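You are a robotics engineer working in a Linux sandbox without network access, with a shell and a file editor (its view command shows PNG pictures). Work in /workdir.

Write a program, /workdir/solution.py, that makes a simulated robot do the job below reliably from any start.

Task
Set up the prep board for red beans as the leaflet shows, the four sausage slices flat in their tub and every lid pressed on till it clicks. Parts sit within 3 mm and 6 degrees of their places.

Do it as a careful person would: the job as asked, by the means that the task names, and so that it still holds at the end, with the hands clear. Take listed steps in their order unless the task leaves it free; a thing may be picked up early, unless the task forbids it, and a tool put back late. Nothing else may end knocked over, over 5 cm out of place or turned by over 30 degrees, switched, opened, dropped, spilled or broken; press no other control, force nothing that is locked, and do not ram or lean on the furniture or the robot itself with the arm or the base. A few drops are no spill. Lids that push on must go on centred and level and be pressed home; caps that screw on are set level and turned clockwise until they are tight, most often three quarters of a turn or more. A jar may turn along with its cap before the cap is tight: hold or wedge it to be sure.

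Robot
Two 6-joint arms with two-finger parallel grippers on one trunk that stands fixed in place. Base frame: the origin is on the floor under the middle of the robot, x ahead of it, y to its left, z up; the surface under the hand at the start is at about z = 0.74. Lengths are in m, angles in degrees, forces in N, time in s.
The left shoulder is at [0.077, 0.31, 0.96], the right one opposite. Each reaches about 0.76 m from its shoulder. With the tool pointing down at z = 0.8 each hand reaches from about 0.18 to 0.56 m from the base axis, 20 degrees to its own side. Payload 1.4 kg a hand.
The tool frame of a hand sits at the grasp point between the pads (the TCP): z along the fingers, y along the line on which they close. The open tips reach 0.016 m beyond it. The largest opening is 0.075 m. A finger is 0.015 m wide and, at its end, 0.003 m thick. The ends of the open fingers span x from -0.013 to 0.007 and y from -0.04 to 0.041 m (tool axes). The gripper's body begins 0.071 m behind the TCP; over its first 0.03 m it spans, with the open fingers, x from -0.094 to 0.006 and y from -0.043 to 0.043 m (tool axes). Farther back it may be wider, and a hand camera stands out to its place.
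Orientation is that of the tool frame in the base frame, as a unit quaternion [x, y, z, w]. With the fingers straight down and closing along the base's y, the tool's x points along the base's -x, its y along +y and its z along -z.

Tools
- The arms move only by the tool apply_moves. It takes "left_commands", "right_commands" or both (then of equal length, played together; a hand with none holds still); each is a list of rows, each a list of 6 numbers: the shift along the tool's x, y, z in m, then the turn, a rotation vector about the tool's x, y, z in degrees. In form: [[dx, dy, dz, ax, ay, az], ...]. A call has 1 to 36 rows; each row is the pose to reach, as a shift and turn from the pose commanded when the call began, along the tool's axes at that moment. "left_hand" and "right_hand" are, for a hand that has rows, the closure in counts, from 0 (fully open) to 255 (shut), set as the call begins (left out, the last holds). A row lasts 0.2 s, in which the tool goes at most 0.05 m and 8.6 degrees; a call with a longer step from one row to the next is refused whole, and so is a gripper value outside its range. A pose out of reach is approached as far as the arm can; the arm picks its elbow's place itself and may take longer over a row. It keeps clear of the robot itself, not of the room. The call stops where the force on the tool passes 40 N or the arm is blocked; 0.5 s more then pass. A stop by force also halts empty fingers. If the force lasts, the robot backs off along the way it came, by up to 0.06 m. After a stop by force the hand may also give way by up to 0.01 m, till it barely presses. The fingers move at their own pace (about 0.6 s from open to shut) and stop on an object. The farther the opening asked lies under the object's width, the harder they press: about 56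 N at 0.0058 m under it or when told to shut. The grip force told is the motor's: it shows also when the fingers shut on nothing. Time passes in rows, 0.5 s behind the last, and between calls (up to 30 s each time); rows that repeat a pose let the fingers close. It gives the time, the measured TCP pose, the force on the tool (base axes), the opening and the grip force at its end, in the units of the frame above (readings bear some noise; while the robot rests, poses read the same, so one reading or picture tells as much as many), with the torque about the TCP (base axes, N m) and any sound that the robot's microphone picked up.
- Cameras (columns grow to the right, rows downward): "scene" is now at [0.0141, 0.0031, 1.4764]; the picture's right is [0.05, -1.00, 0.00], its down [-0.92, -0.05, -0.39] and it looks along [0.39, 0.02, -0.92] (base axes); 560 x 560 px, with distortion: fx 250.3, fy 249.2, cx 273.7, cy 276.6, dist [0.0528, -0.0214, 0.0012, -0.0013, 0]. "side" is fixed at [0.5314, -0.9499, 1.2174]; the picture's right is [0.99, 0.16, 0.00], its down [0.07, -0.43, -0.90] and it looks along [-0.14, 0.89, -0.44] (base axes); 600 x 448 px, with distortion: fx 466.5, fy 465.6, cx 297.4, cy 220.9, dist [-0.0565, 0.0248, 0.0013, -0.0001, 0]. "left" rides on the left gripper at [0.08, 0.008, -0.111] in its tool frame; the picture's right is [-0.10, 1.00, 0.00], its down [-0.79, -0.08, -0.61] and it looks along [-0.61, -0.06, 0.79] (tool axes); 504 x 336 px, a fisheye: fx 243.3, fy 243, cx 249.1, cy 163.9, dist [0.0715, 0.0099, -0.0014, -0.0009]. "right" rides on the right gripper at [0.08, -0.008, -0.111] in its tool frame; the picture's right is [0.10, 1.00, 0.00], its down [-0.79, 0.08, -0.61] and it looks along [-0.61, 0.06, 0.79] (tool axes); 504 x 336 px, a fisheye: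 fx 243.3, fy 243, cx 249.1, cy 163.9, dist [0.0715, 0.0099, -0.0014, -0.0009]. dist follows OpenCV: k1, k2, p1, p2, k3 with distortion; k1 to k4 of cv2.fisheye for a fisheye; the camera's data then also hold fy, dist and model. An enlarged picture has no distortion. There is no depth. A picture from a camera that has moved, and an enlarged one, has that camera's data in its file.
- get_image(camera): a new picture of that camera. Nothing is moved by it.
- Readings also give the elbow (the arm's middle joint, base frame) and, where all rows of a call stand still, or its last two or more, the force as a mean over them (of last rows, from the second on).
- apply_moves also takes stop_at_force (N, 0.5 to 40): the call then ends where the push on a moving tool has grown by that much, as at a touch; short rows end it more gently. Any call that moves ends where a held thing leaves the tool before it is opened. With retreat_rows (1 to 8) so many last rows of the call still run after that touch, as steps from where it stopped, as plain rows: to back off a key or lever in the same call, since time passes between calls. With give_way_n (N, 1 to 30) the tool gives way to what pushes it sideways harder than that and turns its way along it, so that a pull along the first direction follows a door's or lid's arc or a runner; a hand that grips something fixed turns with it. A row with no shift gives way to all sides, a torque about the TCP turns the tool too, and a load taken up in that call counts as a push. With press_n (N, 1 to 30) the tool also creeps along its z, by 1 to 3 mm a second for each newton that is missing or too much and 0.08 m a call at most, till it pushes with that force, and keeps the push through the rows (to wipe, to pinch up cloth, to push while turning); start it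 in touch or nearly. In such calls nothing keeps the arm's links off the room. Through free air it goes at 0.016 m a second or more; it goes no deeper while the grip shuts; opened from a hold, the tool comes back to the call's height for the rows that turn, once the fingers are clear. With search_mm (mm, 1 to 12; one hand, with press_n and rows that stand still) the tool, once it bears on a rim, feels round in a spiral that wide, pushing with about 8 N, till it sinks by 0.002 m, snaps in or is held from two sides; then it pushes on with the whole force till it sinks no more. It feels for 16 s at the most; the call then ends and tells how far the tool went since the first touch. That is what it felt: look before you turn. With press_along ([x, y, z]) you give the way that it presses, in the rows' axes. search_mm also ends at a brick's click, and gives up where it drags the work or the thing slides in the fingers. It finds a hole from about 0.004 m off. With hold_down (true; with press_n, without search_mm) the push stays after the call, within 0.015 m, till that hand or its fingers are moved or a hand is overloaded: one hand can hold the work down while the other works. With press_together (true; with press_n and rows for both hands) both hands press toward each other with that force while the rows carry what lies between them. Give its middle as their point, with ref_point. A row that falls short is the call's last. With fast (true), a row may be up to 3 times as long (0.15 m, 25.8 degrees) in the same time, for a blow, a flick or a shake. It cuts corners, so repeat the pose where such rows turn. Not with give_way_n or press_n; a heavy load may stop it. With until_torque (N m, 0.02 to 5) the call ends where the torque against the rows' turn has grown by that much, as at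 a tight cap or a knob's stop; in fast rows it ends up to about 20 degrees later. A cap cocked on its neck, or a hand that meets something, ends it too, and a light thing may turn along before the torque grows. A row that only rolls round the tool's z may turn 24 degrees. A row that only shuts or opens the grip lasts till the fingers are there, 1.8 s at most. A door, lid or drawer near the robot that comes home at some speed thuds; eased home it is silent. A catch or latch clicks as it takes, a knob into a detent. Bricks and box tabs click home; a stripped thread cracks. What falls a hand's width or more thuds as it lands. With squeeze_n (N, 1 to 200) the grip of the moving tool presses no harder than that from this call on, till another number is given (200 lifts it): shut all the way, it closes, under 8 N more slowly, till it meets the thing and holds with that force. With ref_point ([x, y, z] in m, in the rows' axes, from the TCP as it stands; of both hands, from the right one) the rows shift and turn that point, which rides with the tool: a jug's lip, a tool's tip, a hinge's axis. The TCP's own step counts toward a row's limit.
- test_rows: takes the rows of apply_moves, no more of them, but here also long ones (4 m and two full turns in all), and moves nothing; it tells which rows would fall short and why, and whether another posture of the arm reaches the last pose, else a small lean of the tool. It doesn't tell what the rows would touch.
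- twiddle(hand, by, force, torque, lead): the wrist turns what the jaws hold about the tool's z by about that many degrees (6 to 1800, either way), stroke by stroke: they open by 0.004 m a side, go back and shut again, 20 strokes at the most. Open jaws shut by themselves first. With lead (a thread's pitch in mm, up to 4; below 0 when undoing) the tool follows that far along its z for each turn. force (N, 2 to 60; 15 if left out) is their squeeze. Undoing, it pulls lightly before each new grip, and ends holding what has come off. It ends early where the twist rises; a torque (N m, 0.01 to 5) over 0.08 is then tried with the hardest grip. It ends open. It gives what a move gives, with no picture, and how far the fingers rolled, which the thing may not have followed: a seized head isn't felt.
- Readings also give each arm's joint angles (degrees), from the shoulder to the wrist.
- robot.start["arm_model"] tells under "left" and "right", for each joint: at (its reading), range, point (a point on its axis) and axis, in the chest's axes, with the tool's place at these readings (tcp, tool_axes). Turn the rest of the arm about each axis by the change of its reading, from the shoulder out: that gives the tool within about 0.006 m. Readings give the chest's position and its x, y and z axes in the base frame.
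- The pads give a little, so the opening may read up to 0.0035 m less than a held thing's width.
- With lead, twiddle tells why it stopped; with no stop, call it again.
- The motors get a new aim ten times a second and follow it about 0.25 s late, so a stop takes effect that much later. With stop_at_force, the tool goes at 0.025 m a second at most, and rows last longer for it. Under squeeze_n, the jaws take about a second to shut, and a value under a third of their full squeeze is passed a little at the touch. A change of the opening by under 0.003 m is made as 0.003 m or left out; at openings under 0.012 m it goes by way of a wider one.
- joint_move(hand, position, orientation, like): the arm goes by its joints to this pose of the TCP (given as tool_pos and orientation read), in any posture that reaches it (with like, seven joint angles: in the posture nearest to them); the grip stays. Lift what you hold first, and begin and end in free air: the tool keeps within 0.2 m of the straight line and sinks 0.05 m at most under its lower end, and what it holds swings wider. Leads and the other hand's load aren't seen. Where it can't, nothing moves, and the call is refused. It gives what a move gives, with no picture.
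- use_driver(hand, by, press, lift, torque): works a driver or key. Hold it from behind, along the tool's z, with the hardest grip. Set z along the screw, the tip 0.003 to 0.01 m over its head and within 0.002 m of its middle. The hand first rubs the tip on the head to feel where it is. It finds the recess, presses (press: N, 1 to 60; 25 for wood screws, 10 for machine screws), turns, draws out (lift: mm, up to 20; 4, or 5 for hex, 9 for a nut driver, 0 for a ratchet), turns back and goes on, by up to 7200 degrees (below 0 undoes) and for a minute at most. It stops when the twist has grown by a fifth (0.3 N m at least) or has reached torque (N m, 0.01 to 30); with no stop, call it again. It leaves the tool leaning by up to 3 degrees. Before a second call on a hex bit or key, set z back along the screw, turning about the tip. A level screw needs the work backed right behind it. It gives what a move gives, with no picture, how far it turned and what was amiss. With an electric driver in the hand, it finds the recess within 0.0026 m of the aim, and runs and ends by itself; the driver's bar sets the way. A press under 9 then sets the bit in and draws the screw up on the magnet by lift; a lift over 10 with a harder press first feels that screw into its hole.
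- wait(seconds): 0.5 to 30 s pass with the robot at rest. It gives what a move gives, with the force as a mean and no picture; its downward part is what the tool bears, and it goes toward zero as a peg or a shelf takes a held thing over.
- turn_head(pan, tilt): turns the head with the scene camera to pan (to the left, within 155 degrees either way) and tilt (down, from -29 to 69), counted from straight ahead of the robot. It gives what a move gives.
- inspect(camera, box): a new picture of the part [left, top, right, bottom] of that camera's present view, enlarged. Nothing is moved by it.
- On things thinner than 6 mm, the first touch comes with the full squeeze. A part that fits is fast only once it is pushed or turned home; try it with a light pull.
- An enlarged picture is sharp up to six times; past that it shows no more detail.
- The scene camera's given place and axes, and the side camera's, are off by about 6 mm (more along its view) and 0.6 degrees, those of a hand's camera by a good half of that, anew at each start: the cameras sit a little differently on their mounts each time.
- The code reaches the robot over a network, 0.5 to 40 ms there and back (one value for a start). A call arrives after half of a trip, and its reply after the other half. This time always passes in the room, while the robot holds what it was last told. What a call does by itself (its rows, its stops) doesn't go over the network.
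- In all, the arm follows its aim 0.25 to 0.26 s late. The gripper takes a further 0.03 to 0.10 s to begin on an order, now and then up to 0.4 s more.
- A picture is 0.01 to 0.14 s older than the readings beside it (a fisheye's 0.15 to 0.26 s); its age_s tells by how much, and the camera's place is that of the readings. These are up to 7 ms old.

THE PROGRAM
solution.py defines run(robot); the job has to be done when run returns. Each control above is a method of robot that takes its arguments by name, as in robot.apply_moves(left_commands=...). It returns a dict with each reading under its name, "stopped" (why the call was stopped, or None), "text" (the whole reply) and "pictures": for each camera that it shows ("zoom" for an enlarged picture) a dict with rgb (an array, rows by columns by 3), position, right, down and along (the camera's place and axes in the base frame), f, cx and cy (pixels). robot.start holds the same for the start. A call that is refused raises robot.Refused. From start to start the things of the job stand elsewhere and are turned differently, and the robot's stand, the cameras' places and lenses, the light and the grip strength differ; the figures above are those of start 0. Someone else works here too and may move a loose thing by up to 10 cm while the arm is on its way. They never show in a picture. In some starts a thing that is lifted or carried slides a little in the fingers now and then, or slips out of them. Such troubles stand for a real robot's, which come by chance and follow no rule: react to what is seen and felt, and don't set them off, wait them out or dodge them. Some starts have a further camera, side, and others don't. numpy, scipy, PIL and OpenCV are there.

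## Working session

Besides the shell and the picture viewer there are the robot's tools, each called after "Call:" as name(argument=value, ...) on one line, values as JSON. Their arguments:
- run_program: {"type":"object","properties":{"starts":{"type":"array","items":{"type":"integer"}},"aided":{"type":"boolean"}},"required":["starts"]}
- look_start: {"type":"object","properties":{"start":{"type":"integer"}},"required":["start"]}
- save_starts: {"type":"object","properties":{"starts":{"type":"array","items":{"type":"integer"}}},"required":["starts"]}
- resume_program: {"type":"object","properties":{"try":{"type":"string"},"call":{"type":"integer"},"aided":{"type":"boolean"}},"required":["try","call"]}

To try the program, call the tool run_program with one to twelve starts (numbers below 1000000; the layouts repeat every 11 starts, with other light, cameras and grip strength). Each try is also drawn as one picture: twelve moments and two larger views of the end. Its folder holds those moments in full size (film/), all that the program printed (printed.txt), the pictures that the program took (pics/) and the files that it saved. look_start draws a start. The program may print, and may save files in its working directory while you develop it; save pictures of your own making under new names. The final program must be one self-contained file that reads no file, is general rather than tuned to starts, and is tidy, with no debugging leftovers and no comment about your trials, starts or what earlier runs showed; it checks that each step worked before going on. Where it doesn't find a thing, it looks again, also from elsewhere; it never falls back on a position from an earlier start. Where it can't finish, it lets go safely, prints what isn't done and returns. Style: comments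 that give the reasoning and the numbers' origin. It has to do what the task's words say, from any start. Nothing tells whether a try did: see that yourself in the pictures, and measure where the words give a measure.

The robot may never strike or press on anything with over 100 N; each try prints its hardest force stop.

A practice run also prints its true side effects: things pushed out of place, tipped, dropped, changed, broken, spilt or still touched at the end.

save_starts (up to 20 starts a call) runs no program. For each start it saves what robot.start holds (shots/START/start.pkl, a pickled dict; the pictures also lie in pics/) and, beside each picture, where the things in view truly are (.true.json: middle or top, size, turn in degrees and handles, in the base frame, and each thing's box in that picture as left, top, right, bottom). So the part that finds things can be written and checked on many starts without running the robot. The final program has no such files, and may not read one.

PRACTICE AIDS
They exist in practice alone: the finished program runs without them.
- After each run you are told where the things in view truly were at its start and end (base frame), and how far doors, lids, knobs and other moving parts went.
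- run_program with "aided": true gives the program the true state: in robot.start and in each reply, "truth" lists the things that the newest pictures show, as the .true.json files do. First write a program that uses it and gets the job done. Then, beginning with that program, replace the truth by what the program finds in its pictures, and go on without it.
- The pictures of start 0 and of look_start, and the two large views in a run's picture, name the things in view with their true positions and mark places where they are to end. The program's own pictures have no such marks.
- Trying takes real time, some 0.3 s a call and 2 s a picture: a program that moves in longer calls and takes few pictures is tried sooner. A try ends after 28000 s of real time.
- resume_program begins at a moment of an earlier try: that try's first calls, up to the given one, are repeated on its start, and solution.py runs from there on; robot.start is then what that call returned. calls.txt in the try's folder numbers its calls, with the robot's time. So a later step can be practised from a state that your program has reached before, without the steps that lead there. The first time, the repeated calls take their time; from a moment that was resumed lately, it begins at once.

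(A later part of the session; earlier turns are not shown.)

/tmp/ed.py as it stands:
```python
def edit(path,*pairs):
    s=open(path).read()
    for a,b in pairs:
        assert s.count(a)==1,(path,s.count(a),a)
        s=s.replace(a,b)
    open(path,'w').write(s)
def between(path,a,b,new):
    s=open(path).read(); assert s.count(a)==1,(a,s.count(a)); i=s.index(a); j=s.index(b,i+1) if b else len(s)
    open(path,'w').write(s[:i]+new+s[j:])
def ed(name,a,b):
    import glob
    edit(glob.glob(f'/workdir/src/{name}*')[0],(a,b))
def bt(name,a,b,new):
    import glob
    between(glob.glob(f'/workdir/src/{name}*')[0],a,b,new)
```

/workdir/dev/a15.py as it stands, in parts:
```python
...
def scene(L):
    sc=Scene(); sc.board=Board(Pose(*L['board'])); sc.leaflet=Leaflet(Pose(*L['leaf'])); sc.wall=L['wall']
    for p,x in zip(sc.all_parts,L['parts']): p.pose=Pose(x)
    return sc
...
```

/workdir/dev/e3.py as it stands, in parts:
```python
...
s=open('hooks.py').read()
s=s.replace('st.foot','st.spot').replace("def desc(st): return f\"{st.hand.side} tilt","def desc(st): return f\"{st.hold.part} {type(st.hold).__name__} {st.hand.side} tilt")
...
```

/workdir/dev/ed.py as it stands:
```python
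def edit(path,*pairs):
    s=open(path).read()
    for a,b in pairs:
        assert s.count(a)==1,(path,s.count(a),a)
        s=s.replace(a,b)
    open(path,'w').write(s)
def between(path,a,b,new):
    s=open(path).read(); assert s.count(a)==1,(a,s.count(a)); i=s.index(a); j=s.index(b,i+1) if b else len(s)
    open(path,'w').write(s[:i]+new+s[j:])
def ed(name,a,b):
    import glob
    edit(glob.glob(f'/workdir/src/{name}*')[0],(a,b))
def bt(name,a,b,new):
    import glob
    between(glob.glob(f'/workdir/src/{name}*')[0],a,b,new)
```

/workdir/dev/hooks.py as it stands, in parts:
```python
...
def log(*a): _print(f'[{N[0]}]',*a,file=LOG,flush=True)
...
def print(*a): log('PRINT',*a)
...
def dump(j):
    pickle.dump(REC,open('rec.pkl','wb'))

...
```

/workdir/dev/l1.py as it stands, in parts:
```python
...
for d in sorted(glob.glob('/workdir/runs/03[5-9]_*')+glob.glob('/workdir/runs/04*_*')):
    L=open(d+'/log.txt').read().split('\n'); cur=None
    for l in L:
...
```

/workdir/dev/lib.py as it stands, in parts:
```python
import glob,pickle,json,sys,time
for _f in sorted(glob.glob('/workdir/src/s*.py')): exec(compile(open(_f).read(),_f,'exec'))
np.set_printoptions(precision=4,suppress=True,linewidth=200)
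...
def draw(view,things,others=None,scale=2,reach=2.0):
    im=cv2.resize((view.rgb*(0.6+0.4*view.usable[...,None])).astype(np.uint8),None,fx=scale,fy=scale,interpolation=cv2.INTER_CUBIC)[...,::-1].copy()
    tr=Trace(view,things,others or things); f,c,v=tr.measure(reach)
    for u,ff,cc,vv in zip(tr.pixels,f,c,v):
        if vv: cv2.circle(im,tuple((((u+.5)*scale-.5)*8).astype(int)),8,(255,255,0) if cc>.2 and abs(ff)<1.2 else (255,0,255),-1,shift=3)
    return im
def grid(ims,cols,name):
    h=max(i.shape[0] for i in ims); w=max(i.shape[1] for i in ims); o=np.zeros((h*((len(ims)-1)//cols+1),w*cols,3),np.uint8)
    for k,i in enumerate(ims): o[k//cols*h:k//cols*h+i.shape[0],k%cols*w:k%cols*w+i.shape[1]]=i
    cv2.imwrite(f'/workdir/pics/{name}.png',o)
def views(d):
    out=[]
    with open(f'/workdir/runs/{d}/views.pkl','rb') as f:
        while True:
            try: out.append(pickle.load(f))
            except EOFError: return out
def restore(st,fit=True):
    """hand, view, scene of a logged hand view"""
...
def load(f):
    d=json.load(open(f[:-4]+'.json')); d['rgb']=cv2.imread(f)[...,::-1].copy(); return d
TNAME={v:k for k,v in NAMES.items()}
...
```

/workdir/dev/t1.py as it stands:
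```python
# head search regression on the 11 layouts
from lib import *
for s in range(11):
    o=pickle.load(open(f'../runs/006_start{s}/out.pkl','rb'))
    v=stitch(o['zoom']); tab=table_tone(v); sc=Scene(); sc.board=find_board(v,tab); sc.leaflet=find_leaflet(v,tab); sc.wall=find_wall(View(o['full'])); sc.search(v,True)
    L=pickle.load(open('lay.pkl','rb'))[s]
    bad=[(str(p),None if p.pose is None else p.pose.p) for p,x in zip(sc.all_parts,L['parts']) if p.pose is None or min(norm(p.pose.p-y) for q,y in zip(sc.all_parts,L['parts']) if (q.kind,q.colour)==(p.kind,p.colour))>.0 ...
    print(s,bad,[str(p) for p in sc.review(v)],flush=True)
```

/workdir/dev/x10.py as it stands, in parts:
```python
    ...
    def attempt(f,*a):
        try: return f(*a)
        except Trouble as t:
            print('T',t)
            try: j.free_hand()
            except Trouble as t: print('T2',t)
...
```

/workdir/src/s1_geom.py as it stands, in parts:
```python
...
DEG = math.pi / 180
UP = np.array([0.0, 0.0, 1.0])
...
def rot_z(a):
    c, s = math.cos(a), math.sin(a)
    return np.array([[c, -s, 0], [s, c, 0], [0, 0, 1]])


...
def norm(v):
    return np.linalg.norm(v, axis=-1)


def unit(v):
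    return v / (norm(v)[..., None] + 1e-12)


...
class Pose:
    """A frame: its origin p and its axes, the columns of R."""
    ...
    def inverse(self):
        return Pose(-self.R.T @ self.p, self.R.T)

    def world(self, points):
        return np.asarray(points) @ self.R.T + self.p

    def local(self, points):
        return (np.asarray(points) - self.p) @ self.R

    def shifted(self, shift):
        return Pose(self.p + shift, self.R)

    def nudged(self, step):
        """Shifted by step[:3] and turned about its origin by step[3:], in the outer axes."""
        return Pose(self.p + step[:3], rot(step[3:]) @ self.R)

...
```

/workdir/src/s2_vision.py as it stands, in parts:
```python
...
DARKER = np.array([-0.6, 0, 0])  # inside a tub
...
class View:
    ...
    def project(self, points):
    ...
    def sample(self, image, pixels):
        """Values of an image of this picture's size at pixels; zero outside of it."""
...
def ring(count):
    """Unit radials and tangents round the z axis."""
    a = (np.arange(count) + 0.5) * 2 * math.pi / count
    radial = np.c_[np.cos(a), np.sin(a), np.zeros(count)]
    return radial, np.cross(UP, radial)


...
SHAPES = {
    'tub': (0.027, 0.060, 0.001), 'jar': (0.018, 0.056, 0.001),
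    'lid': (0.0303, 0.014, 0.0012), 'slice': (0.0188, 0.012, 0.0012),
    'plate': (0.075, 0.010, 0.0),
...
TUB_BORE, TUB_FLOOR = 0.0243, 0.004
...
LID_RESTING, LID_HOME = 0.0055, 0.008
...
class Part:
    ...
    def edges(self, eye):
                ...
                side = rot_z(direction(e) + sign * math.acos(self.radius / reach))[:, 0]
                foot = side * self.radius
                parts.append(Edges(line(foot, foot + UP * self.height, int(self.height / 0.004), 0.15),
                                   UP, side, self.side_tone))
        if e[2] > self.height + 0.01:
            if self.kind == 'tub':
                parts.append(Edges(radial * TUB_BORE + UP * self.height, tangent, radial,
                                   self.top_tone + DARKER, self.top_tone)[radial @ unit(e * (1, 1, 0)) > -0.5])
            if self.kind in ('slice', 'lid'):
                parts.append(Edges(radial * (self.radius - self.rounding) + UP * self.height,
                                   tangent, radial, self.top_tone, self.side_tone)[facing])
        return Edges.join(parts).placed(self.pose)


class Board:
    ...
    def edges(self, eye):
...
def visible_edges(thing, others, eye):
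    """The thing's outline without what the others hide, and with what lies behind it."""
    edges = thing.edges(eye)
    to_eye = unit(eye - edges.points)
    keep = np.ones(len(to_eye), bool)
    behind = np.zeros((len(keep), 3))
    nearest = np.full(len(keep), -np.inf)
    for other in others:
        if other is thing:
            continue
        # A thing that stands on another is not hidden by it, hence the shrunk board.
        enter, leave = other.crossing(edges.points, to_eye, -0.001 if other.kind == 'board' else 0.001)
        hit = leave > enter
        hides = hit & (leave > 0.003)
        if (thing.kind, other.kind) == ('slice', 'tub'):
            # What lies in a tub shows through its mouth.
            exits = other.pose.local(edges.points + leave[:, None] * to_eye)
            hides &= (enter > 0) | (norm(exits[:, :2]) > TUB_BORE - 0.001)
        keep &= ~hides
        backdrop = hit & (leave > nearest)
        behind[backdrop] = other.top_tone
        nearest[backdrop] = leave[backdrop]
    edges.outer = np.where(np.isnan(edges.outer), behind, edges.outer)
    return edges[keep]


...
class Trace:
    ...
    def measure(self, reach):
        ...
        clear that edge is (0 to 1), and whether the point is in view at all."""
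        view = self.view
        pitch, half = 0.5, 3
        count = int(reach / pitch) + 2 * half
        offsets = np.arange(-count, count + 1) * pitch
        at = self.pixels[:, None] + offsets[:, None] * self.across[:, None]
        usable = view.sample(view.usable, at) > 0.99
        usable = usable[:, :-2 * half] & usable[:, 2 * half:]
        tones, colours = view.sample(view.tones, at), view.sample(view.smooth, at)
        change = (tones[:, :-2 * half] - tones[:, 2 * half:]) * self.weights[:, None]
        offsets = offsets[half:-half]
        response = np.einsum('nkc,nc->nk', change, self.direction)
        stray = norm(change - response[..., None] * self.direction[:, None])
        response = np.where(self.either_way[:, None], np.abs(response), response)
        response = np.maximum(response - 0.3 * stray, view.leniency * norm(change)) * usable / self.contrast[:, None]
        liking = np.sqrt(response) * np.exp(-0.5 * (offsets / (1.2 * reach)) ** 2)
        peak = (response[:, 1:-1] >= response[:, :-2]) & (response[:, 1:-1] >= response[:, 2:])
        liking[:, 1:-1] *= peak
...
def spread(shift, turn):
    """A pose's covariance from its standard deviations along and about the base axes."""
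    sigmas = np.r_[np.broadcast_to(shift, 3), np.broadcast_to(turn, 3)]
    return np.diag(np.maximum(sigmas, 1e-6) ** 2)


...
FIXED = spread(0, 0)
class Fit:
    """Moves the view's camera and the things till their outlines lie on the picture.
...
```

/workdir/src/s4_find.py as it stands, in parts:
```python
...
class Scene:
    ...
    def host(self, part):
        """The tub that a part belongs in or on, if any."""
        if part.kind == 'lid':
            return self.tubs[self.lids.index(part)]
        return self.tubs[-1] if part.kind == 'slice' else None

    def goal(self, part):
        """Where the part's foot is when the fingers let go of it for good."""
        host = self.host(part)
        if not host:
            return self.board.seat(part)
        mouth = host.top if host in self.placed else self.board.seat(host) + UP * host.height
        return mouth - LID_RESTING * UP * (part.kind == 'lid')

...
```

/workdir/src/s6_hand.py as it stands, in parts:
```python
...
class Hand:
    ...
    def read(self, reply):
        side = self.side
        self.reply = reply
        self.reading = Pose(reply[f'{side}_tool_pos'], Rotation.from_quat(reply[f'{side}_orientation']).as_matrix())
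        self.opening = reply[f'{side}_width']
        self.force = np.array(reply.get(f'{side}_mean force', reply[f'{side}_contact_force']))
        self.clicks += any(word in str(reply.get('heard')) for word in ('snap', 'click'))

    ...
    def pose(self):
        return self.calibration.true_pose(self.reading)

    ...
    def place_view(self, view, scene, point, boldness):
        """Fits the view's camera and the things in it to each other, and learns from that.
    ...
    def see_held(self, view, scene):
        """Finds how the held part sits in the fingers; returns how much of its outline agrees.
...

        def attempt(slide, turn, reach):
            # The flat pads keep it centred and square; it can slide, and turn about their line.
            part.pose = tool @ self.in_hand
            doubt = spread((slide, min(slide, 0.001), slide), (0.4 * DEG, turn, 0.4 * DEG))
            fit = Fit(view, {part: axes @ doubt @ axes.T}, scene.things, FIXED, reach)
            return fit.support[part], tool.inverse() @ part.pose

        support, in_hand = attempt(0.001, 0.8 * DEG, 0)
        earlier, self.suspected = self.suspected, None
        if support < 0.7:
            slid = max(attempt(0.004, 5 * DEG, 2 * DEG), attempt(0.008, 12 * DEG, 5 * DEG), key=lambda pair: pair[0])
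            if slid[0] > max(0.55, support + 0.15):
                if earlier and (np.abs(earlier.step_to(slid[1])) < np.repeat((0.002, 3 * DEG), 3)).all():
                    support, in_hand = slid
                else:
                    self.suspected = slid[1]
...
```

```bash
cd /workdir/dev; cat ../src/s3_arm.py | sed -n 95,203p; cat > l2.py <<'E'
from lib import *
ims=[]
for run,n in (('038_start63',348),('038_start62',345),('035_start53',344)):
    st=[s for s in views(run) if s['n']==n][0]
    h,v,sc,f=restore(st); p=h.held
    b=[t for t in st['truth'] if t['name']=='prep board'][0]
    M=sc.board.pose@Pose(np.array(b['centre'])+[0,0,.011],rot_z(b['yaw']*DEG)).inverse()
    c=min((M.world(t['centre']) for t in st['truth'] if t['name']=='tub lid'),key=lambda c:norm(c-p.middle))
    u=(v.project(p.middle)*3).astype(int)
    for k in range(2):
        if k: p.pose=p.pose.shifted(c-p.middle)
        im=draw(v,[p,sc.host(p)],sc.things,3); ims.append(im[u[1]-290:u[1]+200,u[0]-245:u[0]+245])
grid(ims[::2]+ims[1::2],3,'c1')
E
python3 l2.py
```

```text
    def __init__(self, opening):
        self.pose, self.opening = Pose(), opening

    def edges(self, eye):
        parts = []
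        for sign in (1, -1):
            inner = [np.array([x, sign * self.opening / 2, z]) for x, z in self.INNER]
            outer = [np.array([0.007, sign * (self.opening / 2 + t), z]) for t, z in self.OUTER]
            for corners, outward in ((inner, (-0.3, 0, 1)), (outer, (0, sign, 0))):
                for a, b in zip(corners, corners[1:]):
                    parts.append(Edges(line(a, b, 10, 0.12), unit(b - a), outward, self.TONE))
        return Edges.join(parts).placed(self.pose)


def weight_torques(frames):
    """About what torque (N m) the arm's weight puts on its second to fifth joint."""
    masses = ((1.2, (frames[1].p + frames[2].p) / 2), (1.0, (frames[2].p + frames[3].p) / 2),
              (0.45, frames[4].p), (1.0, frames[5].world([0.003, 0, 0.055])))
    torques = []
    for joint, axis in ((1, 1), (2, 1), (3, 1), (4, 0)):
        lever = sum(mass * (centre - frames[joint].p) for mass, centre in masses[joint - 1:])
        torques.append(9.81 * (lever[0] * frames[joint].R[1, axis] - lever[1] * frames[joint].R[0, axis]))
    return np.array(torques)


class Calibration:
    """Where an arm's hand truly is when it is read at some pose.

    A Kalman filter learns it from the hand camera's views of the things. Its state:
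    six joint offsets, four joints' flex under weight (rad per N m), the shift and
    tilt of the arm's base, and a rest that holds only near the last view."""

    OFFSET, FLEX, BASE, REST = slice(0, 6), slice(6, 10), slice(10, 15), slice(15, 21)
    SIGMAS = np.r_[[2.5 * DEG] * 6, 0.001, 0.002, 0.01, 0.01, [0.008] * 3, [0.5 * DEG] * 2,
                   [0.0015] * 3, [0.3 * DEG] * 3]

    def __init__(self, side):
        self.side = side
        self.state = np.zeros(len(self.SIGMAS))
        self.doubt = np.diag(self.SIGMAS ** 2)
        self.last_view = Pose()
        self.caution = 0.0  # how much more than foreseen the elbow's and the wrist's ranges fall short

    def nearness(self, tool):
        step = self.last_view.step_to(tool)
        return math.exp(-(norm(step[:3]) / 0.25) ** 2 - (norm(step[3:]) / (60 * DEG)) ** 2)

    def joint_errors(self, q, state):
        return state[self.OFFSET] + np.r_[0, state[self.FLEX] * weight_torques(arm_frames(self.side, q)), 0]

    def base_error(self, state):
        base = Pose(arm_base(self.side))
        return base.nudged(np.r_[state[self.BASE], 0]) @ base.inverse()

    def true_pose(self, reading, state=None):
        state = self.state if state is None else state
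        q = solve_arm(self.side, reading)
        tool = self.base_error(state) @ arm_frames(self.side, q + self.joint_errors(q, state))[-1]
        return tool.nudged(state[self.REST] * self.nearness(tool))

    def joints_for(self, tool):
        """The joint readings at which the hand truly is at this pose."""
        bare = tool.nudged(-self.state[self.REST] * self.nearness(tool))
        q = solve_arm(self.side, self.base_error(self.state).inverse() @ bare)
        return q - self.joint_errors(q, self.state)

    def ranges(self, spare=0.0):
        """The lowest and the highest readings that the joints can be driven to.

        If the hand truly is pitched farther in than it is read, the elbow stalls in
        stretching and the wrist in bending up to two degrees sooner for each degree."""
        sooner = 2 * max(0.0, self.state[1:4].sum()) + self.caution
        return JOINT_LOW - spare + (0, 0, sooner, 0, 0, 0), JOINT_HIGH + spare - (0, 0, 0, sooner, 0, 0)

    def reaching(self, tool, spare=0.0):
        """The joint readings for a true pose, or None if it is out of reach."""
        q, (low, high) = self.joints_for(tool), self.ranges(spare)
        return q if (q > low).all() and (q < high).all() else None

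    def confine(self, q):
        """Joint readings brought into range; for the elbow, the hand is drawn in without turning."""
        low, high = self.ranges(JOINT_SPARE)
        return np.clip(q + max(0.0, low[2] - q[2]) * np.array([0, -0.5, 1, -0.5, 0, 0]), low, high)

    def expect(self, reading, mount):
        """The camera's pose and its covariance for a new view."""
        tool = self.true_pose(reading)
        # Some of the rest is renewed at every view, since repeated views err alike.
        keep = np.ones(len(self.state))
        keep[self.REST] = min(self.nearness(tool), 0.85)
        self.state[self.REST] *= self.nearness(tool)
        self.doubt = self.doubt * np.outer(keep, keep) + np.diag((1 - keep ** 2) * self.SIGMAS ** 2)
        self.last_view = tool
        self.expected = self.true_pose(reading) @ mount
        self.jacobian = np.array([self.expected.step_to(self.true_pose(reading, self.state + step) @ mount)
                                  for step in 1e-5 * np.eye(len(self.state))]).T / 1e-5
        return self.expected, self.jacobian @ self.doubt @ self.jacobian.T

    def learn(self, reading, mount, camera, camera_doubt):
        """Takes over the pose and covariance that a fit has made of the expected ones."""
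        before = self.jacobian @ self.doubt @ self.jacobian.T
        gain = self.doubt @ self.jacobian.T @ np.linalg.inv(before)
        for _ in range(3):
            self.state += gain @ (self.true_pose(reading) @ mount).step_to(camera)
            self.last_view = self.true_pose(reading)
        self.doubt = self.doubt + gain @ (camera_doubt - before) @ gain.T
```

View /workdir/pics/c1.png

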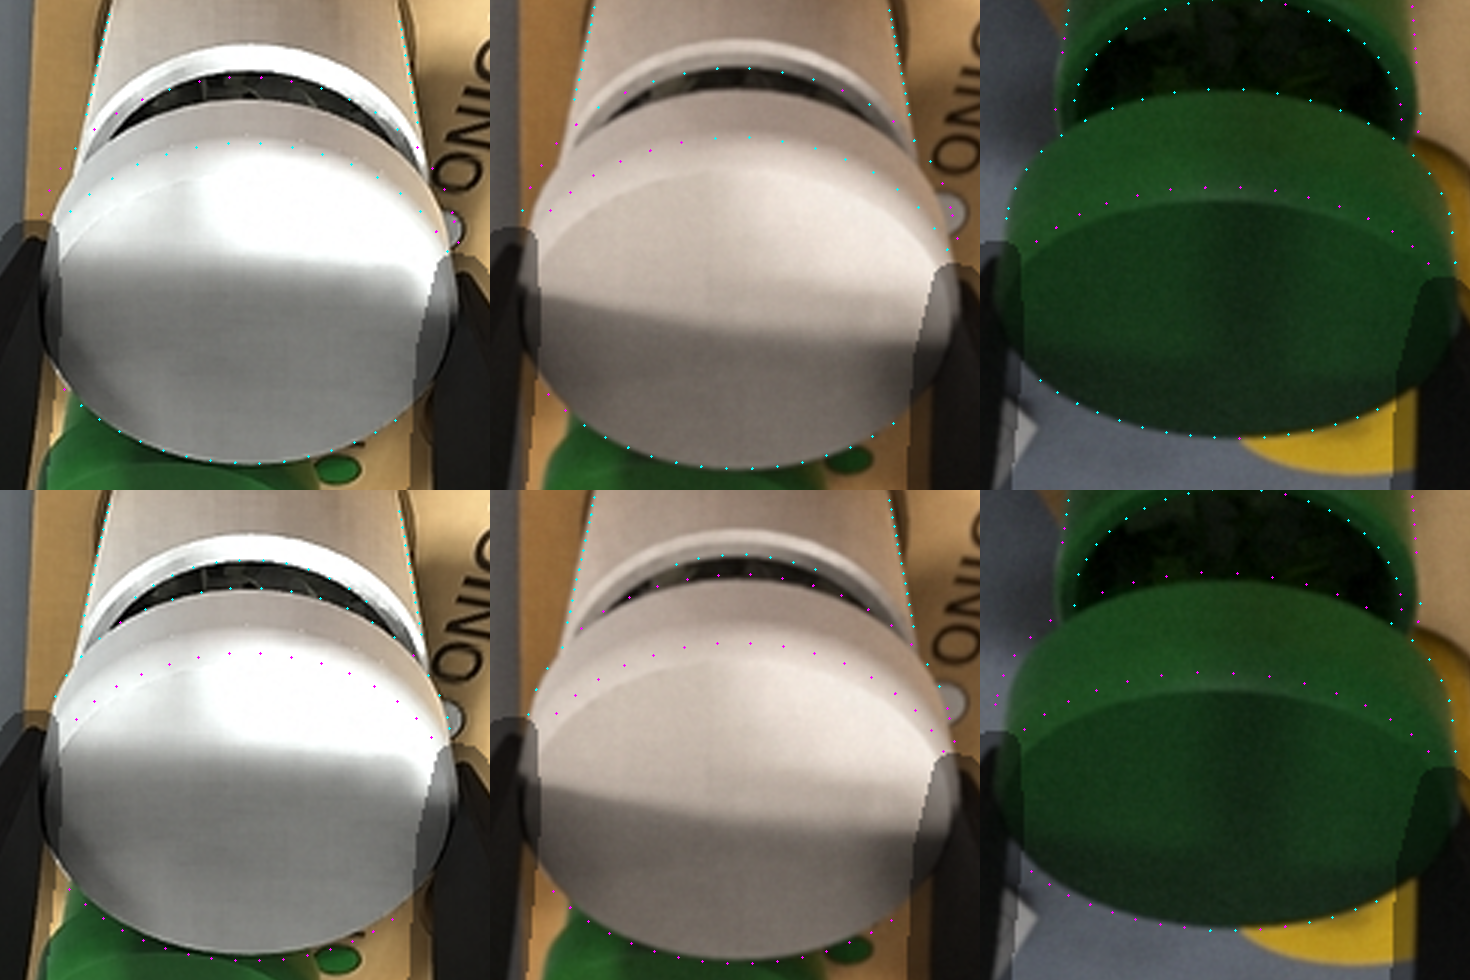

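```bash
cd /workdir/dev; cat > l3.py <<'E'
from lib import *
# rectified side profile of lids: plane through the axis, square to the view
best=[]
for run in ('038_start63','038_start60','038_start62','038_start64'):
    for st in views(run):
        if st['lens']['model']=='fisheye' or st['held'] is None: continue
        h,v,sc,f=restore(st,False); p=h.held
        if p.kind!='lid': continue
        tool=h.pose; eye=(tool@h.mount).p; mid=(tool@h.in_hand).p
        best.append((math.degrees(math.asin(unit(eye-mid)[2])),run,st['n'],p.colour))
best.sort(); print(best[:8])
ims=[]
for a,run,n,col in best[:6]:
    st=[s for s in views(run) if s['n']==n][0]; h,v,sc,f=restore(st); p=h.held
    im=draw(v,[p],sc.things,3); u=(v.project(p.middle)*3).astype(int); ims.append(im[u[1]-130:u[1]+130,u[0]-260:u[0]+260])
grid(ims,3,'c1')
E
python3 l3.py
```

```text
[(6.155216857323209, '038_start62', 315, 'green'), (14.793517837226169, '038_start64', 370, 'white'), (15.57353757335605, '038_start64', 400, 'red'), (16.01559995346078, '038_start63', 250, 'yellow'), (16.34088627261373, '038_start63', 439, 'red'), (17.578761061965675, '038_start60', 436, 'yellow'), (18.16246137996097, '038_start60', 325, 'red'), (24.717434275005257, '038_start63', 293, 'green')]
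```

View /workdir/pics/c1.png

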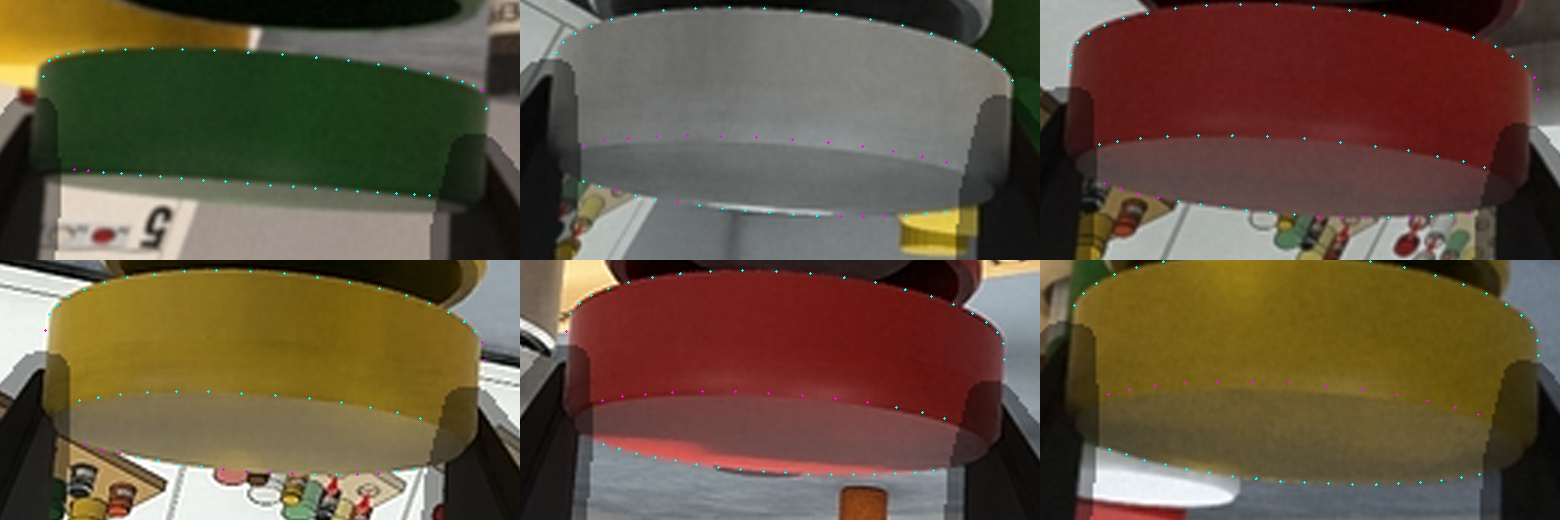

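```bash
cd /workdir/dev; cat > l4.py <<'E'
# cache sequences of held views with truth
from lib import *
out=[]
for d in sorted(glob.glob('/workdir/runs/03[5-9]_*')+glob.glob('/workdir/runs/04*_*')):
    run=d.split('/')[-1]; seq=[]
    for st in views(run)+[dict(held=None)]:
        if seq and (st['held']!=seq[-1]['held']): out.append((run,seq)); seq=[]
        if st['held'] is None: continue
        h,v,sc,f=restore(st,False); p=h.held
        f=h.place_view(v,sc,st['point'],8)
        b=[t for t in st['truth'] if t['name']=='prep board']; T=[t for t in st['truth'] if t['name']==TNAME.get((p.kind,p.colour),'tub lid')]
        if not b or not T or f is None: continue
        M=sc.board.pose@Pose(np.array(b[0]['centre'])+[0,0,.011],rot_z(b[0]['yaw']*DEG)).inverse()
        t=min(T,key=lambda t:norm(M.world(t['centre'])-p.middle)); c=M.world(t['centre'])
        if norm(c-p.middle)>.02 or p.pose.lean>15*DEG: continue
        st=dict(st,cam=(v.pose.p,v.pose.R),true=c,tilt=t.get('tilt') or 0,kind=p.kind,colour=p.colour,near=norm((c-sc.goal(p))[:2])<.02); st.pop('truth'); seq.append(st)
out=[(r,s) for r,s in out if s[-1]['near']]
pickle.dump(out,open('held.pkl','wb')); print(len(out),collections.Counter(s[0]['kind'] for r,s in out))
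E
time python3 l4.py
cat > l5.py <<'E'
from lib import *
S=pickle.load(open('held.pkl','rb'))
def ev(kind,name='',show=False,pert=0):
    E=[];sup=[]
    for run,seq in S:
        if seq[0]['kind']!=kind: continue
        ih=None;sus=None
        for st in seq:
            h,v,sc,_=restore(st,False); v.pose=Pose(*st['cam']); v.leniency=.4; tool=v.pose@h.mount.inverse(); hd=math.atan2(-tool.R[0,1],tool.R[1,1])
            h.in_hand=ih or h.in_hand.shifted(tool.R.T@rot_z(hd)[:,0]*pert); h.suspected=sus
            s=h.see_held(v,sc); ih,sus=h.in_hand,h.suspected
        e=rot_z(-hd)@(h.held.middle-st['true'])*1e3; E.append(e); sup.append(s)
        if show and abs(e[0])>1.8: print(run,st['n'],st['colour'],e.round(1),round(s,2),st['tilt'])
    E=np.array(E); print(name,kind,len(E),'mean',E.mean(0).round(2),'std',E.std(0).round(2),'max',np.sort(norm(E[:,:2]))[-4:].round(1),'sup',np.mean(sup).round(2),flush=True)
if __name__=='__main__':
    for k in sys.argv[1:]: ev(k,show=True)
E
time python3 l5.py lid slice tub jar
```

```text
193 Counter({'tub': 52, 'jar': 52, 'slice': 51, 'lid': 38})
035_start52 220 yellow [-2.1 -0.9  1.1] 0.89 0
035_start53 344 green [ 2.8  1.  -1.9] 0.7 1
038_start62 315 green [ 3.7 -0.1 -2.2] 0.95 3
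038_start62 345 white [-3.  -0.5  1.4] 0.63 1
038_start63 250 yellow [-2.   0.3  1. ] 0.77 0
038_start63 348 white [-3.8 -0.4  1.5] 0.69 1
 lid 38 mean [ 0.3  -0.03 -0.59] std [1.44 0.65 1.07] max [2.9 3.  3.7 3.8] sup 0.68
037_start56 333 meat [ 2.1 -1.3 -0.4] 0.76 1
037_start57 226 meat [ 2.2  0.5 -0.5] 0.94 0
 slice 51 mean [0.37 0.16 0.07] std [0.85 0.69 0.69] max [1.8 2.2 2.3 2.5] sup 0.88
035_start51 57 yellow [ 2.   0.2 -0.7] 0.97 1
035_start51 80 green [ 1.9  0.1 -1.7] 0.67 0
035_start51 122 red [ 3.4 -0.5 -0.7] 0.94 0
035_start52 80 green [ 2.6 -0.7 -1.1] 0.81 0
035_start53 109 yellow [ 2.3 -0.3 -1.3] 0.88 0
035_start53 147 green [ 2.5  0.2 -1.9] 0.74 0
035_start53 186 red [ 2.7  0.6 -1.3] 0.93 0
037_start55 57 white [ 2.6  0.5 -0.6] 0.93 0
037_start55 76 green [ 2.7  0.7 -0.2] 0.77 0
037_start55 242 red [ 3.  -0.5 -1.3] 0.89 0
037_start56 95 red [ 1.9  0.1 -0.7] 0.94 1
037_start56 114 white [ 2.3 -0.2 -0.9] 0.87 0
037_start56 174 green [ 2.7  0.2 -1.1] 0.69 0
037_start58 73 white [ 2.2 -0.1 -0.4] 0.86 0
037_start58 119 yellow [ 2.6 -0.4 -0.4] 0.92 1
038_start60 96 green [ 2.2 -1.3 -1.5] 0.91 0
038_start60 119 yellow [ 3.3 -0.1 -0.9] 0.92 1
038_start61 64 green [ 2.2 -0.4 -0.4] 0.75 0
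038_start62 95 yellow [ 2.5  1.3 -0.9] 0.95 0
038_start62 158 red [ 3.1 -0.9 -1.2] 0.86 0
038_start63 96 green [ 2.6  0.4 -1.3] 0.79 1
038_start64 107 yellow [ 2.7  0.8 -1.3] 0.93 0
038_start64 146 green [ 2.4 -0.2 -1.2] 0.73 1
038_start64 184 red [ 2.5  0.6 -0.7] 0.92 0
038_start65 41 red [ 1.8  0.1 -1.2] 0.94 1
038_start65 80 white [ 2.5 -0.8 -1.5] 0.91 0
 tub 52 mean [ 1.82 -0.11 -0.8 ] std [0.81 0.57 0.6 ] max [3.  3.2 3.3 3.5] sup 0.86
035_start51 476 yellow [ 2.8  0.3 -2. ] 0.74 0
035_start51 500 brown [ 3.1 -0.5 -1.7] 0.85 1
035_start52 460 yellow [ 2.5 -0.8 -2. ] 0.67 0
035_start52 545 brown [ 2.7 -0.7 -1.9] 0.69 2
037_start55 649 brown [ 2.1  0.  -2.6] 0.53 1
037_start56 632 orange [ 1.8  0.  -2.4] 0.76 0
037_start57 780 brown [ 2.  -1.2 -0.4] 0.67 1
038_start60 551 yellow [ 2.  -0.6 -1. ] 0.7 0
038_start60 584 black [ 3.  -0.5 -1.5] 0.64 1
038_start60 617 orange [ 3.2  0.4 -2.2] 0.77 0
038_start62 506 yellow [ 2.3  0.3 -1.5] 0.75 1
038_start62 533 brown [ 2.5  0.2 -1.1] 0.65 1
038_start63 719 orange [ 2.6  0.5 -1.1] 0.92 1
038_start64 488 black [ 2.   0.2 -0.5] 0.65 0
038_start64 516 yellow [ 2.  -0.1 -0.5] 0.84 0
 jar 52 mean [ 1.51  0.01 -1.3 ] std [0.74 0.54 0.61] max [2.8 3.1 3.1 3.2] sup 0.71
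real	2m5.934s
user	4m4.828s
sys	0m3.324s

real	0m14.458s
user	0m13.920s
sys	0m0.653s
```

```bash
cd /workdir/dev; cat > l6.py <<'E'
import l5,inspect,lib,re
from l5 import *
G=lib.__dict__
def patch(file,a,b):
    f=glob.glob(f'/workdir/src/{file}*')[0]; SRC[f]=SRC.get(f) or open(f).read(); assert a in SRC[f],a; SRC[f]=SRC[f].replace(a,b)
def apply():
    for f in sorted(glob.glob('/workdir/src/s*.py')): exec(compile(SRC.get(f) or open(f).read(),f,'exec'),G)
    l5.__dict__.update({k:v for k,v in G.items()}); SRC.clear()
SRC={}
def gamma(): patch('s2','view.sample(view.smooth, at)\n','view.sample(view.smooth, at)**2.2\n')
def mouth(): patch('s2','''        behind[backdrop] = other.top_tone
''','''        behind[backdrop] = other.top_tone
        if other.kind == 'tub':
            entries = other.pose.local(edges.points + leave[:, None] * to_eye)
            behind[backdrop & (norm(entries[:, :2]) < TUB_BORE) & (entries[:, 2] > other.height / 2)] += 2 * DARKER
''')
def notop(): patch('s2',"if self.kind in ('slice', 'lid'):","if self.kind == 'slice':")
def aniso(f=.002,u=.0005):
    patch('s6','''            fit = Fit(view, {part: axes @ doubt @ axes.T}, scene.things, FIXED, reach)
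''',f'''            D=axes @ doubt @ axes.T
            if slide<.002:
                hd=math.atan2(-tool.R[0,1],tool.R[1,1]); Rz=rot_z(hd); D[:3,:3]=Rz@np.diag([{f}**2,.001**2,{u}**2])@Rz.T
            fit = Fit(view, {{part: D}}, scene.things, FIXED, reach)
''')
def rnd(r): patch('s2',"(0.0303, 0.014, 0.0012)",f"(0.0303, 0.014, {r})")
def test(name,*fs,kinds=('lid',),perts=(0,)):
    for f in fs: f()
    apply()
    for k in kinds:
        for p in perts: l5.ev(k,name+(f' p{p}' if p else ''),pert=p)
if __name__=='__main__':
    test('gamma',gamma,kinds=('lid','tub','jar','slice'))
    test('mouth',mouth); test('mouth notop',mouth,notop); test('mouth aniso',mouth,aniso); test('mouth notop aniso',mouth,notop,aniso)
    test('mouth aniso2',mouth,lambda:aniso(.001,.0003),kinds=('lid','tub','jar','slice')); test('mouth notop aniso2',mouth,notop,lambda:aniso(.001,.0003))
E
python3 l6.py
```

```text
gamma lid 38 mean [ 0.14 -0.04 -0.54] std [1.46 0.63 1.13] max [2.6 3.1 3.1 3.9] sup 0.67
gamma tub 52 mean [ 1.72 -0.11 -0.69] std [0.78 0.56 0.51] max [2.8 2.9 3.1 3.2] sup 0.85
gamma jar 52 mean [ 1.39  0.   -1.12] std [0.72 0.52 0.61] max [2.8 2.8 2.9 3. ] sup 0.72
gamma slice 51 mean [0.4  0.15 0.08] std [0.98 0.66 0.74] max [2.2 2.4 2.4 2.9] sup 0.87
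mouth lid 38 mean [ 0.34 -0.03 -0.61] std [1.44 0.65 1.09] max [2.8 2.9 3.7 3.8] sup 0.68
mouth notop lid 38 mean [ 0.71 -0.   -0.68] std [0.88 0.63 0.81] max [1.6 1.7 2.9 3.7] sup 0.86
mouth aniso lid 38 mean [ 0.52 -0.01 -0.74] std [1.43 0.64 0.98] max [2.7 2.7 3.1 4. ] sup 0.68
mouth notop aniso lid 38 mean [ 0.93  0.01 -0.8 ] std [0.93 0.62 0.76] max [2.  2.4 3.1 4. ] sup 0.86
mouth aniso2 lid 38 mean [ 0.7  -0.   -0.88] std [1.34 0.66 0.98] max [2.6 2.7 3.2 3.8] sup 0.67
mouth aniso2 tub 52 mean [ 2.03 -0.12 -1.01] std [0.75 0.58 0.62] max [3.2 3.2 3.6 3.6] sup 0.84
mouth aniso2 jar 52 mean [ 1.74  0.02 -1.54] std [0.93 0.53 0.86] max [3.1 3.2 3.5 3.8] sup 0.69
mouth aniso2 slice 51 mean [0.43 0.19 0.05] std [0.92 0.67 0.62] max [1.9 2.  2.1 3.3] sup 0.88
mouth notop aniso2 lid 38 mean [ 1.    0.01 -0.86] std [0.95 0.64 0.81] max [2.1 2.4 3.2 3.8] sup 0.85
```

```bash
cd /workdir/dev; cat > l7.py <<'E'
from l6 import *
import os
if not os.path.exists('ex.pkl'):
    X=[];P=[]
    for d in sorted(glob.glob('/workdir/runs/03[2-9]_*')+glob.glob('/workdir/runs/04*_*')):
        run=d.split('/')[-1]; L=open(d+'/log.txt').read(); V=None
        try: V={s['n']:s for s in views(run)}
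        except Exception: continue
        for m in re.finditer(r'\[(\d+)\]   examined (\w+) lid.* est-true \[([^]]*)\] tilt (\d+)',L):
            if m[2]!='red' and int(m[1]) in V: X.append((run,int(m[1]),m[2],int(m[4]),V[int(m[1])]))
        for m in re.finditer(r'\[(\d+)\]    target (\w+) lid',L):
            st=V.get(int(m[1]))
            if st and st['held'] is None and st['point'][2]<.76 and run[:3] in('037','038'): P.append((run,int(m[1]),m[2],st))
    pickle.dump((X,P),open('ex.pkl','wb'))
X,P=pickle.load(open('ex.pkl','rb'))
def exam(name):
    g=lib; R=[]
    for run,n,col,tilt,st in X:
        h,v,scene,f=g.restore(st); part=[p for p in scene.lids if p.colour==col][0]
        part.pose=Pose(scene.host(part).top-LID_RESTING*UP)
        poses=[part.pose]+[part.pose.nudged(np.r_[0.004 * low + 0.002 * UP, 12 * DEG * axis]) for low, axis in zip(*ring(8))]
        doubt = spread(0.0012, (1.5 * DEG, 1.5 * DEG, 0)); fits=[]
        for part.pose in poses: fits.append((g.Fit(v, {part: doubt}, scene.things, FIXED, 0).support[part], part.pose))
        lv=[s for s,p in fits if p.lean<5*DEG] or [0]; ln=[s for s,p in fits if p.lean>=5*DEG] or [0]
        R.append((tilt,max(lv),max(ln)))
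    R=np.array(R); a=R[:,0]<5
    print(name,'level: sup',np.sort(R[a,1])[:6].round(2),'lean-level worst',np.sort(R[a,2]-R[a,1])[-6:].round(2),'n',a.sum(),'| leaning: diff',np.sort(R[~a,2]-R[~a,1]).round(2),flush=True)
def picks(name):
    R=collections.defaultdict(list)
    for run,n,col,st in P:
        h,v,sc,f=lib.restore(st); p=[p for p in sc.lids if p.colour==col][0]
        R[col].append(f.support[p] if f else 0)
    print(name,{c:(np.sort(r)[:3].round(2).tolist(),np.mean(r).round(2)) for c,r in R.items()},flush=True)
def radii(t,j,l):
    patch('s2',"'tub': (0.027,",f"'tub': ({t},"); patch('s2',"'jar': (0.018,",f"'jar': ({j},"); patch('s2',"'lid': (0.0303,",f"'lid': ({l},")
if __name__=='__main__':
  if sys.argv[1]=='0':
    exam('base'); picks('base'); test('mouth notop',mouth,notop); exam('notop'); picks('notop')
  else:
    test('notop',notop); test('mouth notop radii',mouth,notop,lambda:radii(.0267,.0178,.0301),kinds=('lid','tub','jar'),perts=(0,)); exam('radii')
    test('mouth notop radii',mouth,notop,lambda:radii(.0267,.0178,.0301),perts=(-.004,.004))
    test('mouth notop radii rnd',mouth,notop,lambda:rnd(.0018),perts=(0,))
E
python3 -c "import l7"; python3 l7.py 0 > a.out 2>&1 & python3 l7.py 1 > b.out 2>&1; wait; cat a.out b.out
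```

```text
base level: sup [0.36 0.38 0.41 0.42 0.42 0.42] lean-level worst [0.05 0.05 0.05 0.06 0.06 0.11] n 54 | leaning: diff [0.13 0.22 0.23 0.23 0.25 0.29 0.3  0.32 0.34 0.36]
base {'red': ([0.63, 0.64, 0.66], np.float64(0.79)), 'white': ([0.47, 0.49, 0.58], np.float64(0.73)), 'green': ([0.58, 0.59, 0.59], np.float64(0.79)), 'yellow': ([0.64, 0.68, 0.68], np.float64(0.77))}
mouth notop lid 38 mean [ 0.71 -0.   -0.68] std [0.88 0.63 0.81] max [1.6 1.7 2.9 3.7] sup 0.86
notop level: sup [0.46 0.46 0.48 0.5  0.5  0.52] lean-level worst [-0.02  0.02  0.02  0.04  0.06  0.07] n 54 | leaning: diff [0.06 0.13 0.18 0.25 0.26 0.28 0.28 0.37 0.39 0.48]
notop {'red': ([0.83, 0.84, 0.85], np.float64(0.93)), 'white': ([0.69, 0.7, 0.72], np.float64(0.87)), 'green': ([0.63, 0.65, 0.67], np.float64(0.88)), 'yellow': ([0.67, 0.73, 0.79], np.float64(0.9))}
notop lid 38 mean [ 0.58  0.01 -0.6 ] std [1.11 0.64 0.9 ] max [1.7 2.9 3.1 3.7] sup 0.85
mouth notop radii lid 38 mean [ 0.17 -0.02 -0.41] std [0.87 0.62 0.71] max [1.4 1.5 2.3 3.1] sup 0.86
mouth notop radii tub 52 mean [ 1.23 -0.08 -0.46] std [0.8  0.58 0.56] max [2.5 2.5 2.5 2.8] sup 0.83
mouth notop radii jar 52 mean [ 1.13  0.02 -0.97] std [0.74 0.52 0.58] max [2.4 2.5 2.6 2.7] sup 0.71
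radii level: sup [0.46 0.5  0.5  0.52 0.54 0.56] lean-level worst [-0.04  0.    0.04  0.04  0.04  0.09] n 54 | leaning: diff [0.07 0.15 0.25 0.26 0.26 0.28 0.3  0.31 0.43 0.52]
mouth notop radii p-0.004 lid 38 mean [-1.31 -0.05  0.1 ] std [2.   0.66 0.75] max [3.4 3.8 7.3 8.2] sup 0.82
mouth notop radii p0.004 lid 38 mean [ 1.39  0.07 -1.04] std [1.18 0.56 0.69] max [2.7 2.8 4.3 4.6] sup 0.84
mouth notop radii rnd lid 38 mean [ 0.26 -0.06 -0.48] std [1.05 0.65 0.73] max [1.6 2.4 3.  3.8] sup 0.86
```

```bash
cd /workdir/dev; cat > /tmp/e.py <<'E'
from ed import *
ed('s2','''        behind[backdrop] = other.top_tone
''','''        behind[backdrop] = other.top_tone
        if other.kind == 'tub':
            behind[backdrop & in_mouth] += 2 * DARKER
''')
ed('s2','''        if (thing.kind, other.kind) == ('slice', 'tub'):
            # What lies in a tub shows through its mouth.
            exits = other.pose.local(edges.points + leave[:, None] * to_eye)
            hides &= (enter > 0) | (norm(exits[:, :2]) > TUB_BORE - 0.001)
''','''        if other.kind == 'tub':
            exits = other.pose.local(edges.points + leave[:, None] * to_eye)
            in_mouth = (norm(exits[:, :2]) < TUB_BORE - 0.0005) & (exits[:, 2] > other.height / 2)
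            if thing.kind == 'slice':
                hides &= (enter > 0) | ~in_mouth
''')
ed('s2',"if self.kind in ('slice', 'lid'):","if self.kind == 'slice':")
ed('s2',"'tub': (0.027,","'tub': (0.0267,"); ed('s2',"'jar': (0.018,","'jar': (0.0178,"); ed('s2',"'lid': (0.0303,","'lid': (0.0301,")
E
python3 /tmp/e.py; cat > l8.py <<'E'
from l5 import *
ev('lid'); ev('lid',show=True,pert=-.004); ev('lid',show=True,pert=.004)
E
python3 l8.py; python3 t1.py
```

```text
 lid 38 mean [ 0.17 -0.02 -0.41] std [0.87 0.62 0.71] max [1.4 1.5 2.3 3.1] sup 0.86
035_start51 303 white [-7.3 -0.5  0.3] 0.07 5
035_start52 220 yellow [-3.1 -0.9  1.2] 0.85 0
035_start53 371 white [-2.3  0.5  1.1] 0.87 0
037_start55 435 white [-2.3  0.5  0.8] 0.72 1
037_start56 419 white [-3.4  0.3  0.7] 0.78 0
037_start57 503 green [-2.6  0.2  0.6] 0.63 0
037_start58 408 green [-3.1  0.8  0.8] 0.59 0
038_start61 243 yellow [-2.  -0.1  0.3] 0.98 1
038_start62 315 green [ 1.9 -0.4 -2. ] 0.95 3
038_start62 345 white [-6.6  0.   0.4] 0.22 1
038_start63 250 yellow [-3.7  0.5  1.4] 0.69 0
038_start63 348 white [-8.2  0.1 -0.2] 0.29 1
038_start64 370 white [-2.5  0.1  0.9] 0.84 0
 lid 38 mean [-1.51 -0.05  0.13] std [2.15 0.66 0.74] max [3.8 6.6 7.3 8.2] sup 0.8
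035_start51 268 green [ 4.3 -0.  -1.5] 0.44 0
035_start52 220 yellow [ 1.9 -0.1  0.3] 0.78 0
035_start52 291 green [ 2.  -0.6 -0.4] 0.9 1
035_start53 312 yellow [ 1.8  0.3 -1.5] 0.95 1
035_start53 344 green [ 2.6  1.  -1.9] 0.98 1
035_start53 371 white [ 2.2  1.3 -0. ] 0.9 0
037_start56 467 green [ 2.5 -0.2 -1.4] 0.82 0
037_start57 503 green [ 2.   0.  -0.5] 0.63 0
037_start58 408 green [ 2.1  0.9 -0.6] 0.62 0
038_start60 436 yellow [ 2.7 -0.7 -0.6] 0.88 1
038_start62 315 green [ 4.6 -0.1 -2.3] 0.86 3
038_start64 370 white [ 2.4  0.1 -0.3] 0.72 0
038_start65 263 white [ 2.3  0.  -1.4] 0.73 0
 lid 38 mean [ 1.39  0.07 -1.04] std [1.18 0.57 0.69] max [2.7 2.8 4.3 4.6] sup 0.83
0 [] []
1 [] []
2 [] []
3 [] []
4 [] []
5 [] []
6 [] []
7 [] []
8 [] []
9 [] []
10 [] []
```

```bash
cd /workdir/dev; cat > l8.py <<'E'
from l6 import *
def sl(s,t=.8,r=0): patch('s6','attempt(0.001, 0.8 * DEG, 0)',f'attempt({s}, {t} * DEG, {r}*DEG)')
if sys.argv[1]=='0':
  for s,t in ((.002,.8),(.002,.4)): test(f'{s} {t}',lambda:sl(s,t),perts=(0,-.003,.003)); l5.ev('slice'); l5.ev('tub'); l5.ev('jar')
else:
  test('base',perts=(0,-.003,.003)); l5.ev('slice');l5.ev('tub'); l5.ev('jar'); test('aniso',lambda:aniso(.002,.001),perts=(0,-.003,.003)); l5.ev('slice');l5.ev('tub'); l5.ev('jar')
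E
python3 l8.py 0 > a.out 2>&1 & python3 l8.py 1 > b.out 2>&1; wait; cat a.out b.out
```

```text
0.002 0.8 lid 38 mean [-0.01 -0.04 -0.31] std [0.94 0.62 0.69] max [1.6 1.7 2.2 3.3] sup 0.86
0.002 0.8 p-0.003 lid 38 mean [-0.35 -0.04 -0.24] std [1.42 0.64 0.73] max [2.2 2.6 3.1 6.3] sup 0.85
0.002 0.8 p0.003 lid 38 mean [ 0.14 -0.03 -0.4 ] std [1.07 0.62 0.7 ] max [1.5 2.3 2.5 4.2] sup 0.87
 slice 51 mean [ 0.58  0.19 -0.16] std [0.95 0.69 0.88] max [2.1 2.1 2.4 2.5] sup 0.89
 tub 52 mean [ 1.11 -0.08 -0.36] std [0.93 0.58 0.68] max [2.5 2.5 2.5 2.8] sup 0.83
 jar 52 mean [ 0.95  0.02 -0.79] std [0.79 0.52 0.49] max [2.2 2.4 2.5 2.6] sup 0.72
0.002 0.4 lid 38 mean [-0.11 -0.04 -0.25] std [1.02 0.64 0.7 ] max [2.  2.5 2.8 3. ] sup 0.87
0.002 0.4 p-0.003 lid 38 mean [-0.49 -0.04 -0.16] std [1.43 0.64 0.74] max [2.3 3.1 3.2 6.3] sup 0.85
0.002 0.4 p0.003 lid 38 mean [-0.02 -0.03 -0.28] std [1.05 0.63 0.72] max [2.1 2.5 2.5 3.6] sup 0.87
 slice 51 mean [ 0.49  0.17 -0.12] std [0.95 0.7  0.87] max [1.9 2.  2.2 2.4] sup 0.88
 tub 52 mean [ 1.19 -0.08 -0.42] std [0.82 0.57 0.57] max [2.4 2.5 2.7 2.8] sup 0.84
 jar 52 mean [ 0.92  0.02 -0.78] std [0.78 0.5  0.51] max [2.1 2.4 2.4 2.5] sup 0.72
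base lid 38 mean [ 0.17 -0.02 -0.41] std [0.87 0.62 0.71] max [1.4 1.5 2.3 3.1] sup 0.86
base p-0.003 lid 38 mean [-0.86 -0.05 -0.07] std [1.65 0.64 0.74] max [2.9 3.5 5.6 6.3] sup 0.83
base p0.003 lid 38 mean [ 0.94  0.04 -0.84] std [0.97 0.58 0.69] max [2.1 2.6 2.6 3.9] sup 0.85
 slice 51 mean [0.36 0.17 0.05] std [0.86 0.68 0.72] max [1.8 2.2 2.3 2.4] sup 0.89
 tub 52 mean [ 1.23 -0.08 -0.46] std [0.8  0.58 0.56] max [2.5 2.5 2.5 2.8] sup 0.83
 jar 52 mean [ 1.13  0.02 -0.97] std [0.74 0.52 0.58] max [2.4 2.5 2.6 2.7] sup 0.71
aniso lid 38 mean [ 0.1  -0.03 -0.38] std [0.93 0.62 0.69] max [1.4 1.6 2.4 3.4] sup 0.86
aniso p-0.003 lid 38 mean [-0.29 -0.04 -0.28] std [1.41 0.63 0.72] max [2.2 2.6 3.1 6.3] sup 0.85
aniso p0.003 lid 38 mean [ 0.26 -0.02 -0.49] std [1.03 0.62 0.69] max [1.5 2.4 2.5 4.1] sup 0.86
 slice 51 mean [ 0.51  0.18 -0.07] std [0.93 0.67 0.75] max [1.9 2.  2.3 2.7] sup 0.89
 tub 52 mean [ 1.16 -0.09 -0.41] std [0.89 0.58 0.63] max [2.5 2.5 2.5 2.8] sup 0.83
 jar 52 mean [ 1.11  0.01 -0.96] std [0.75 0.5  0.56] max [2.5 2.5 2.6 2.7] sup 0.71
```

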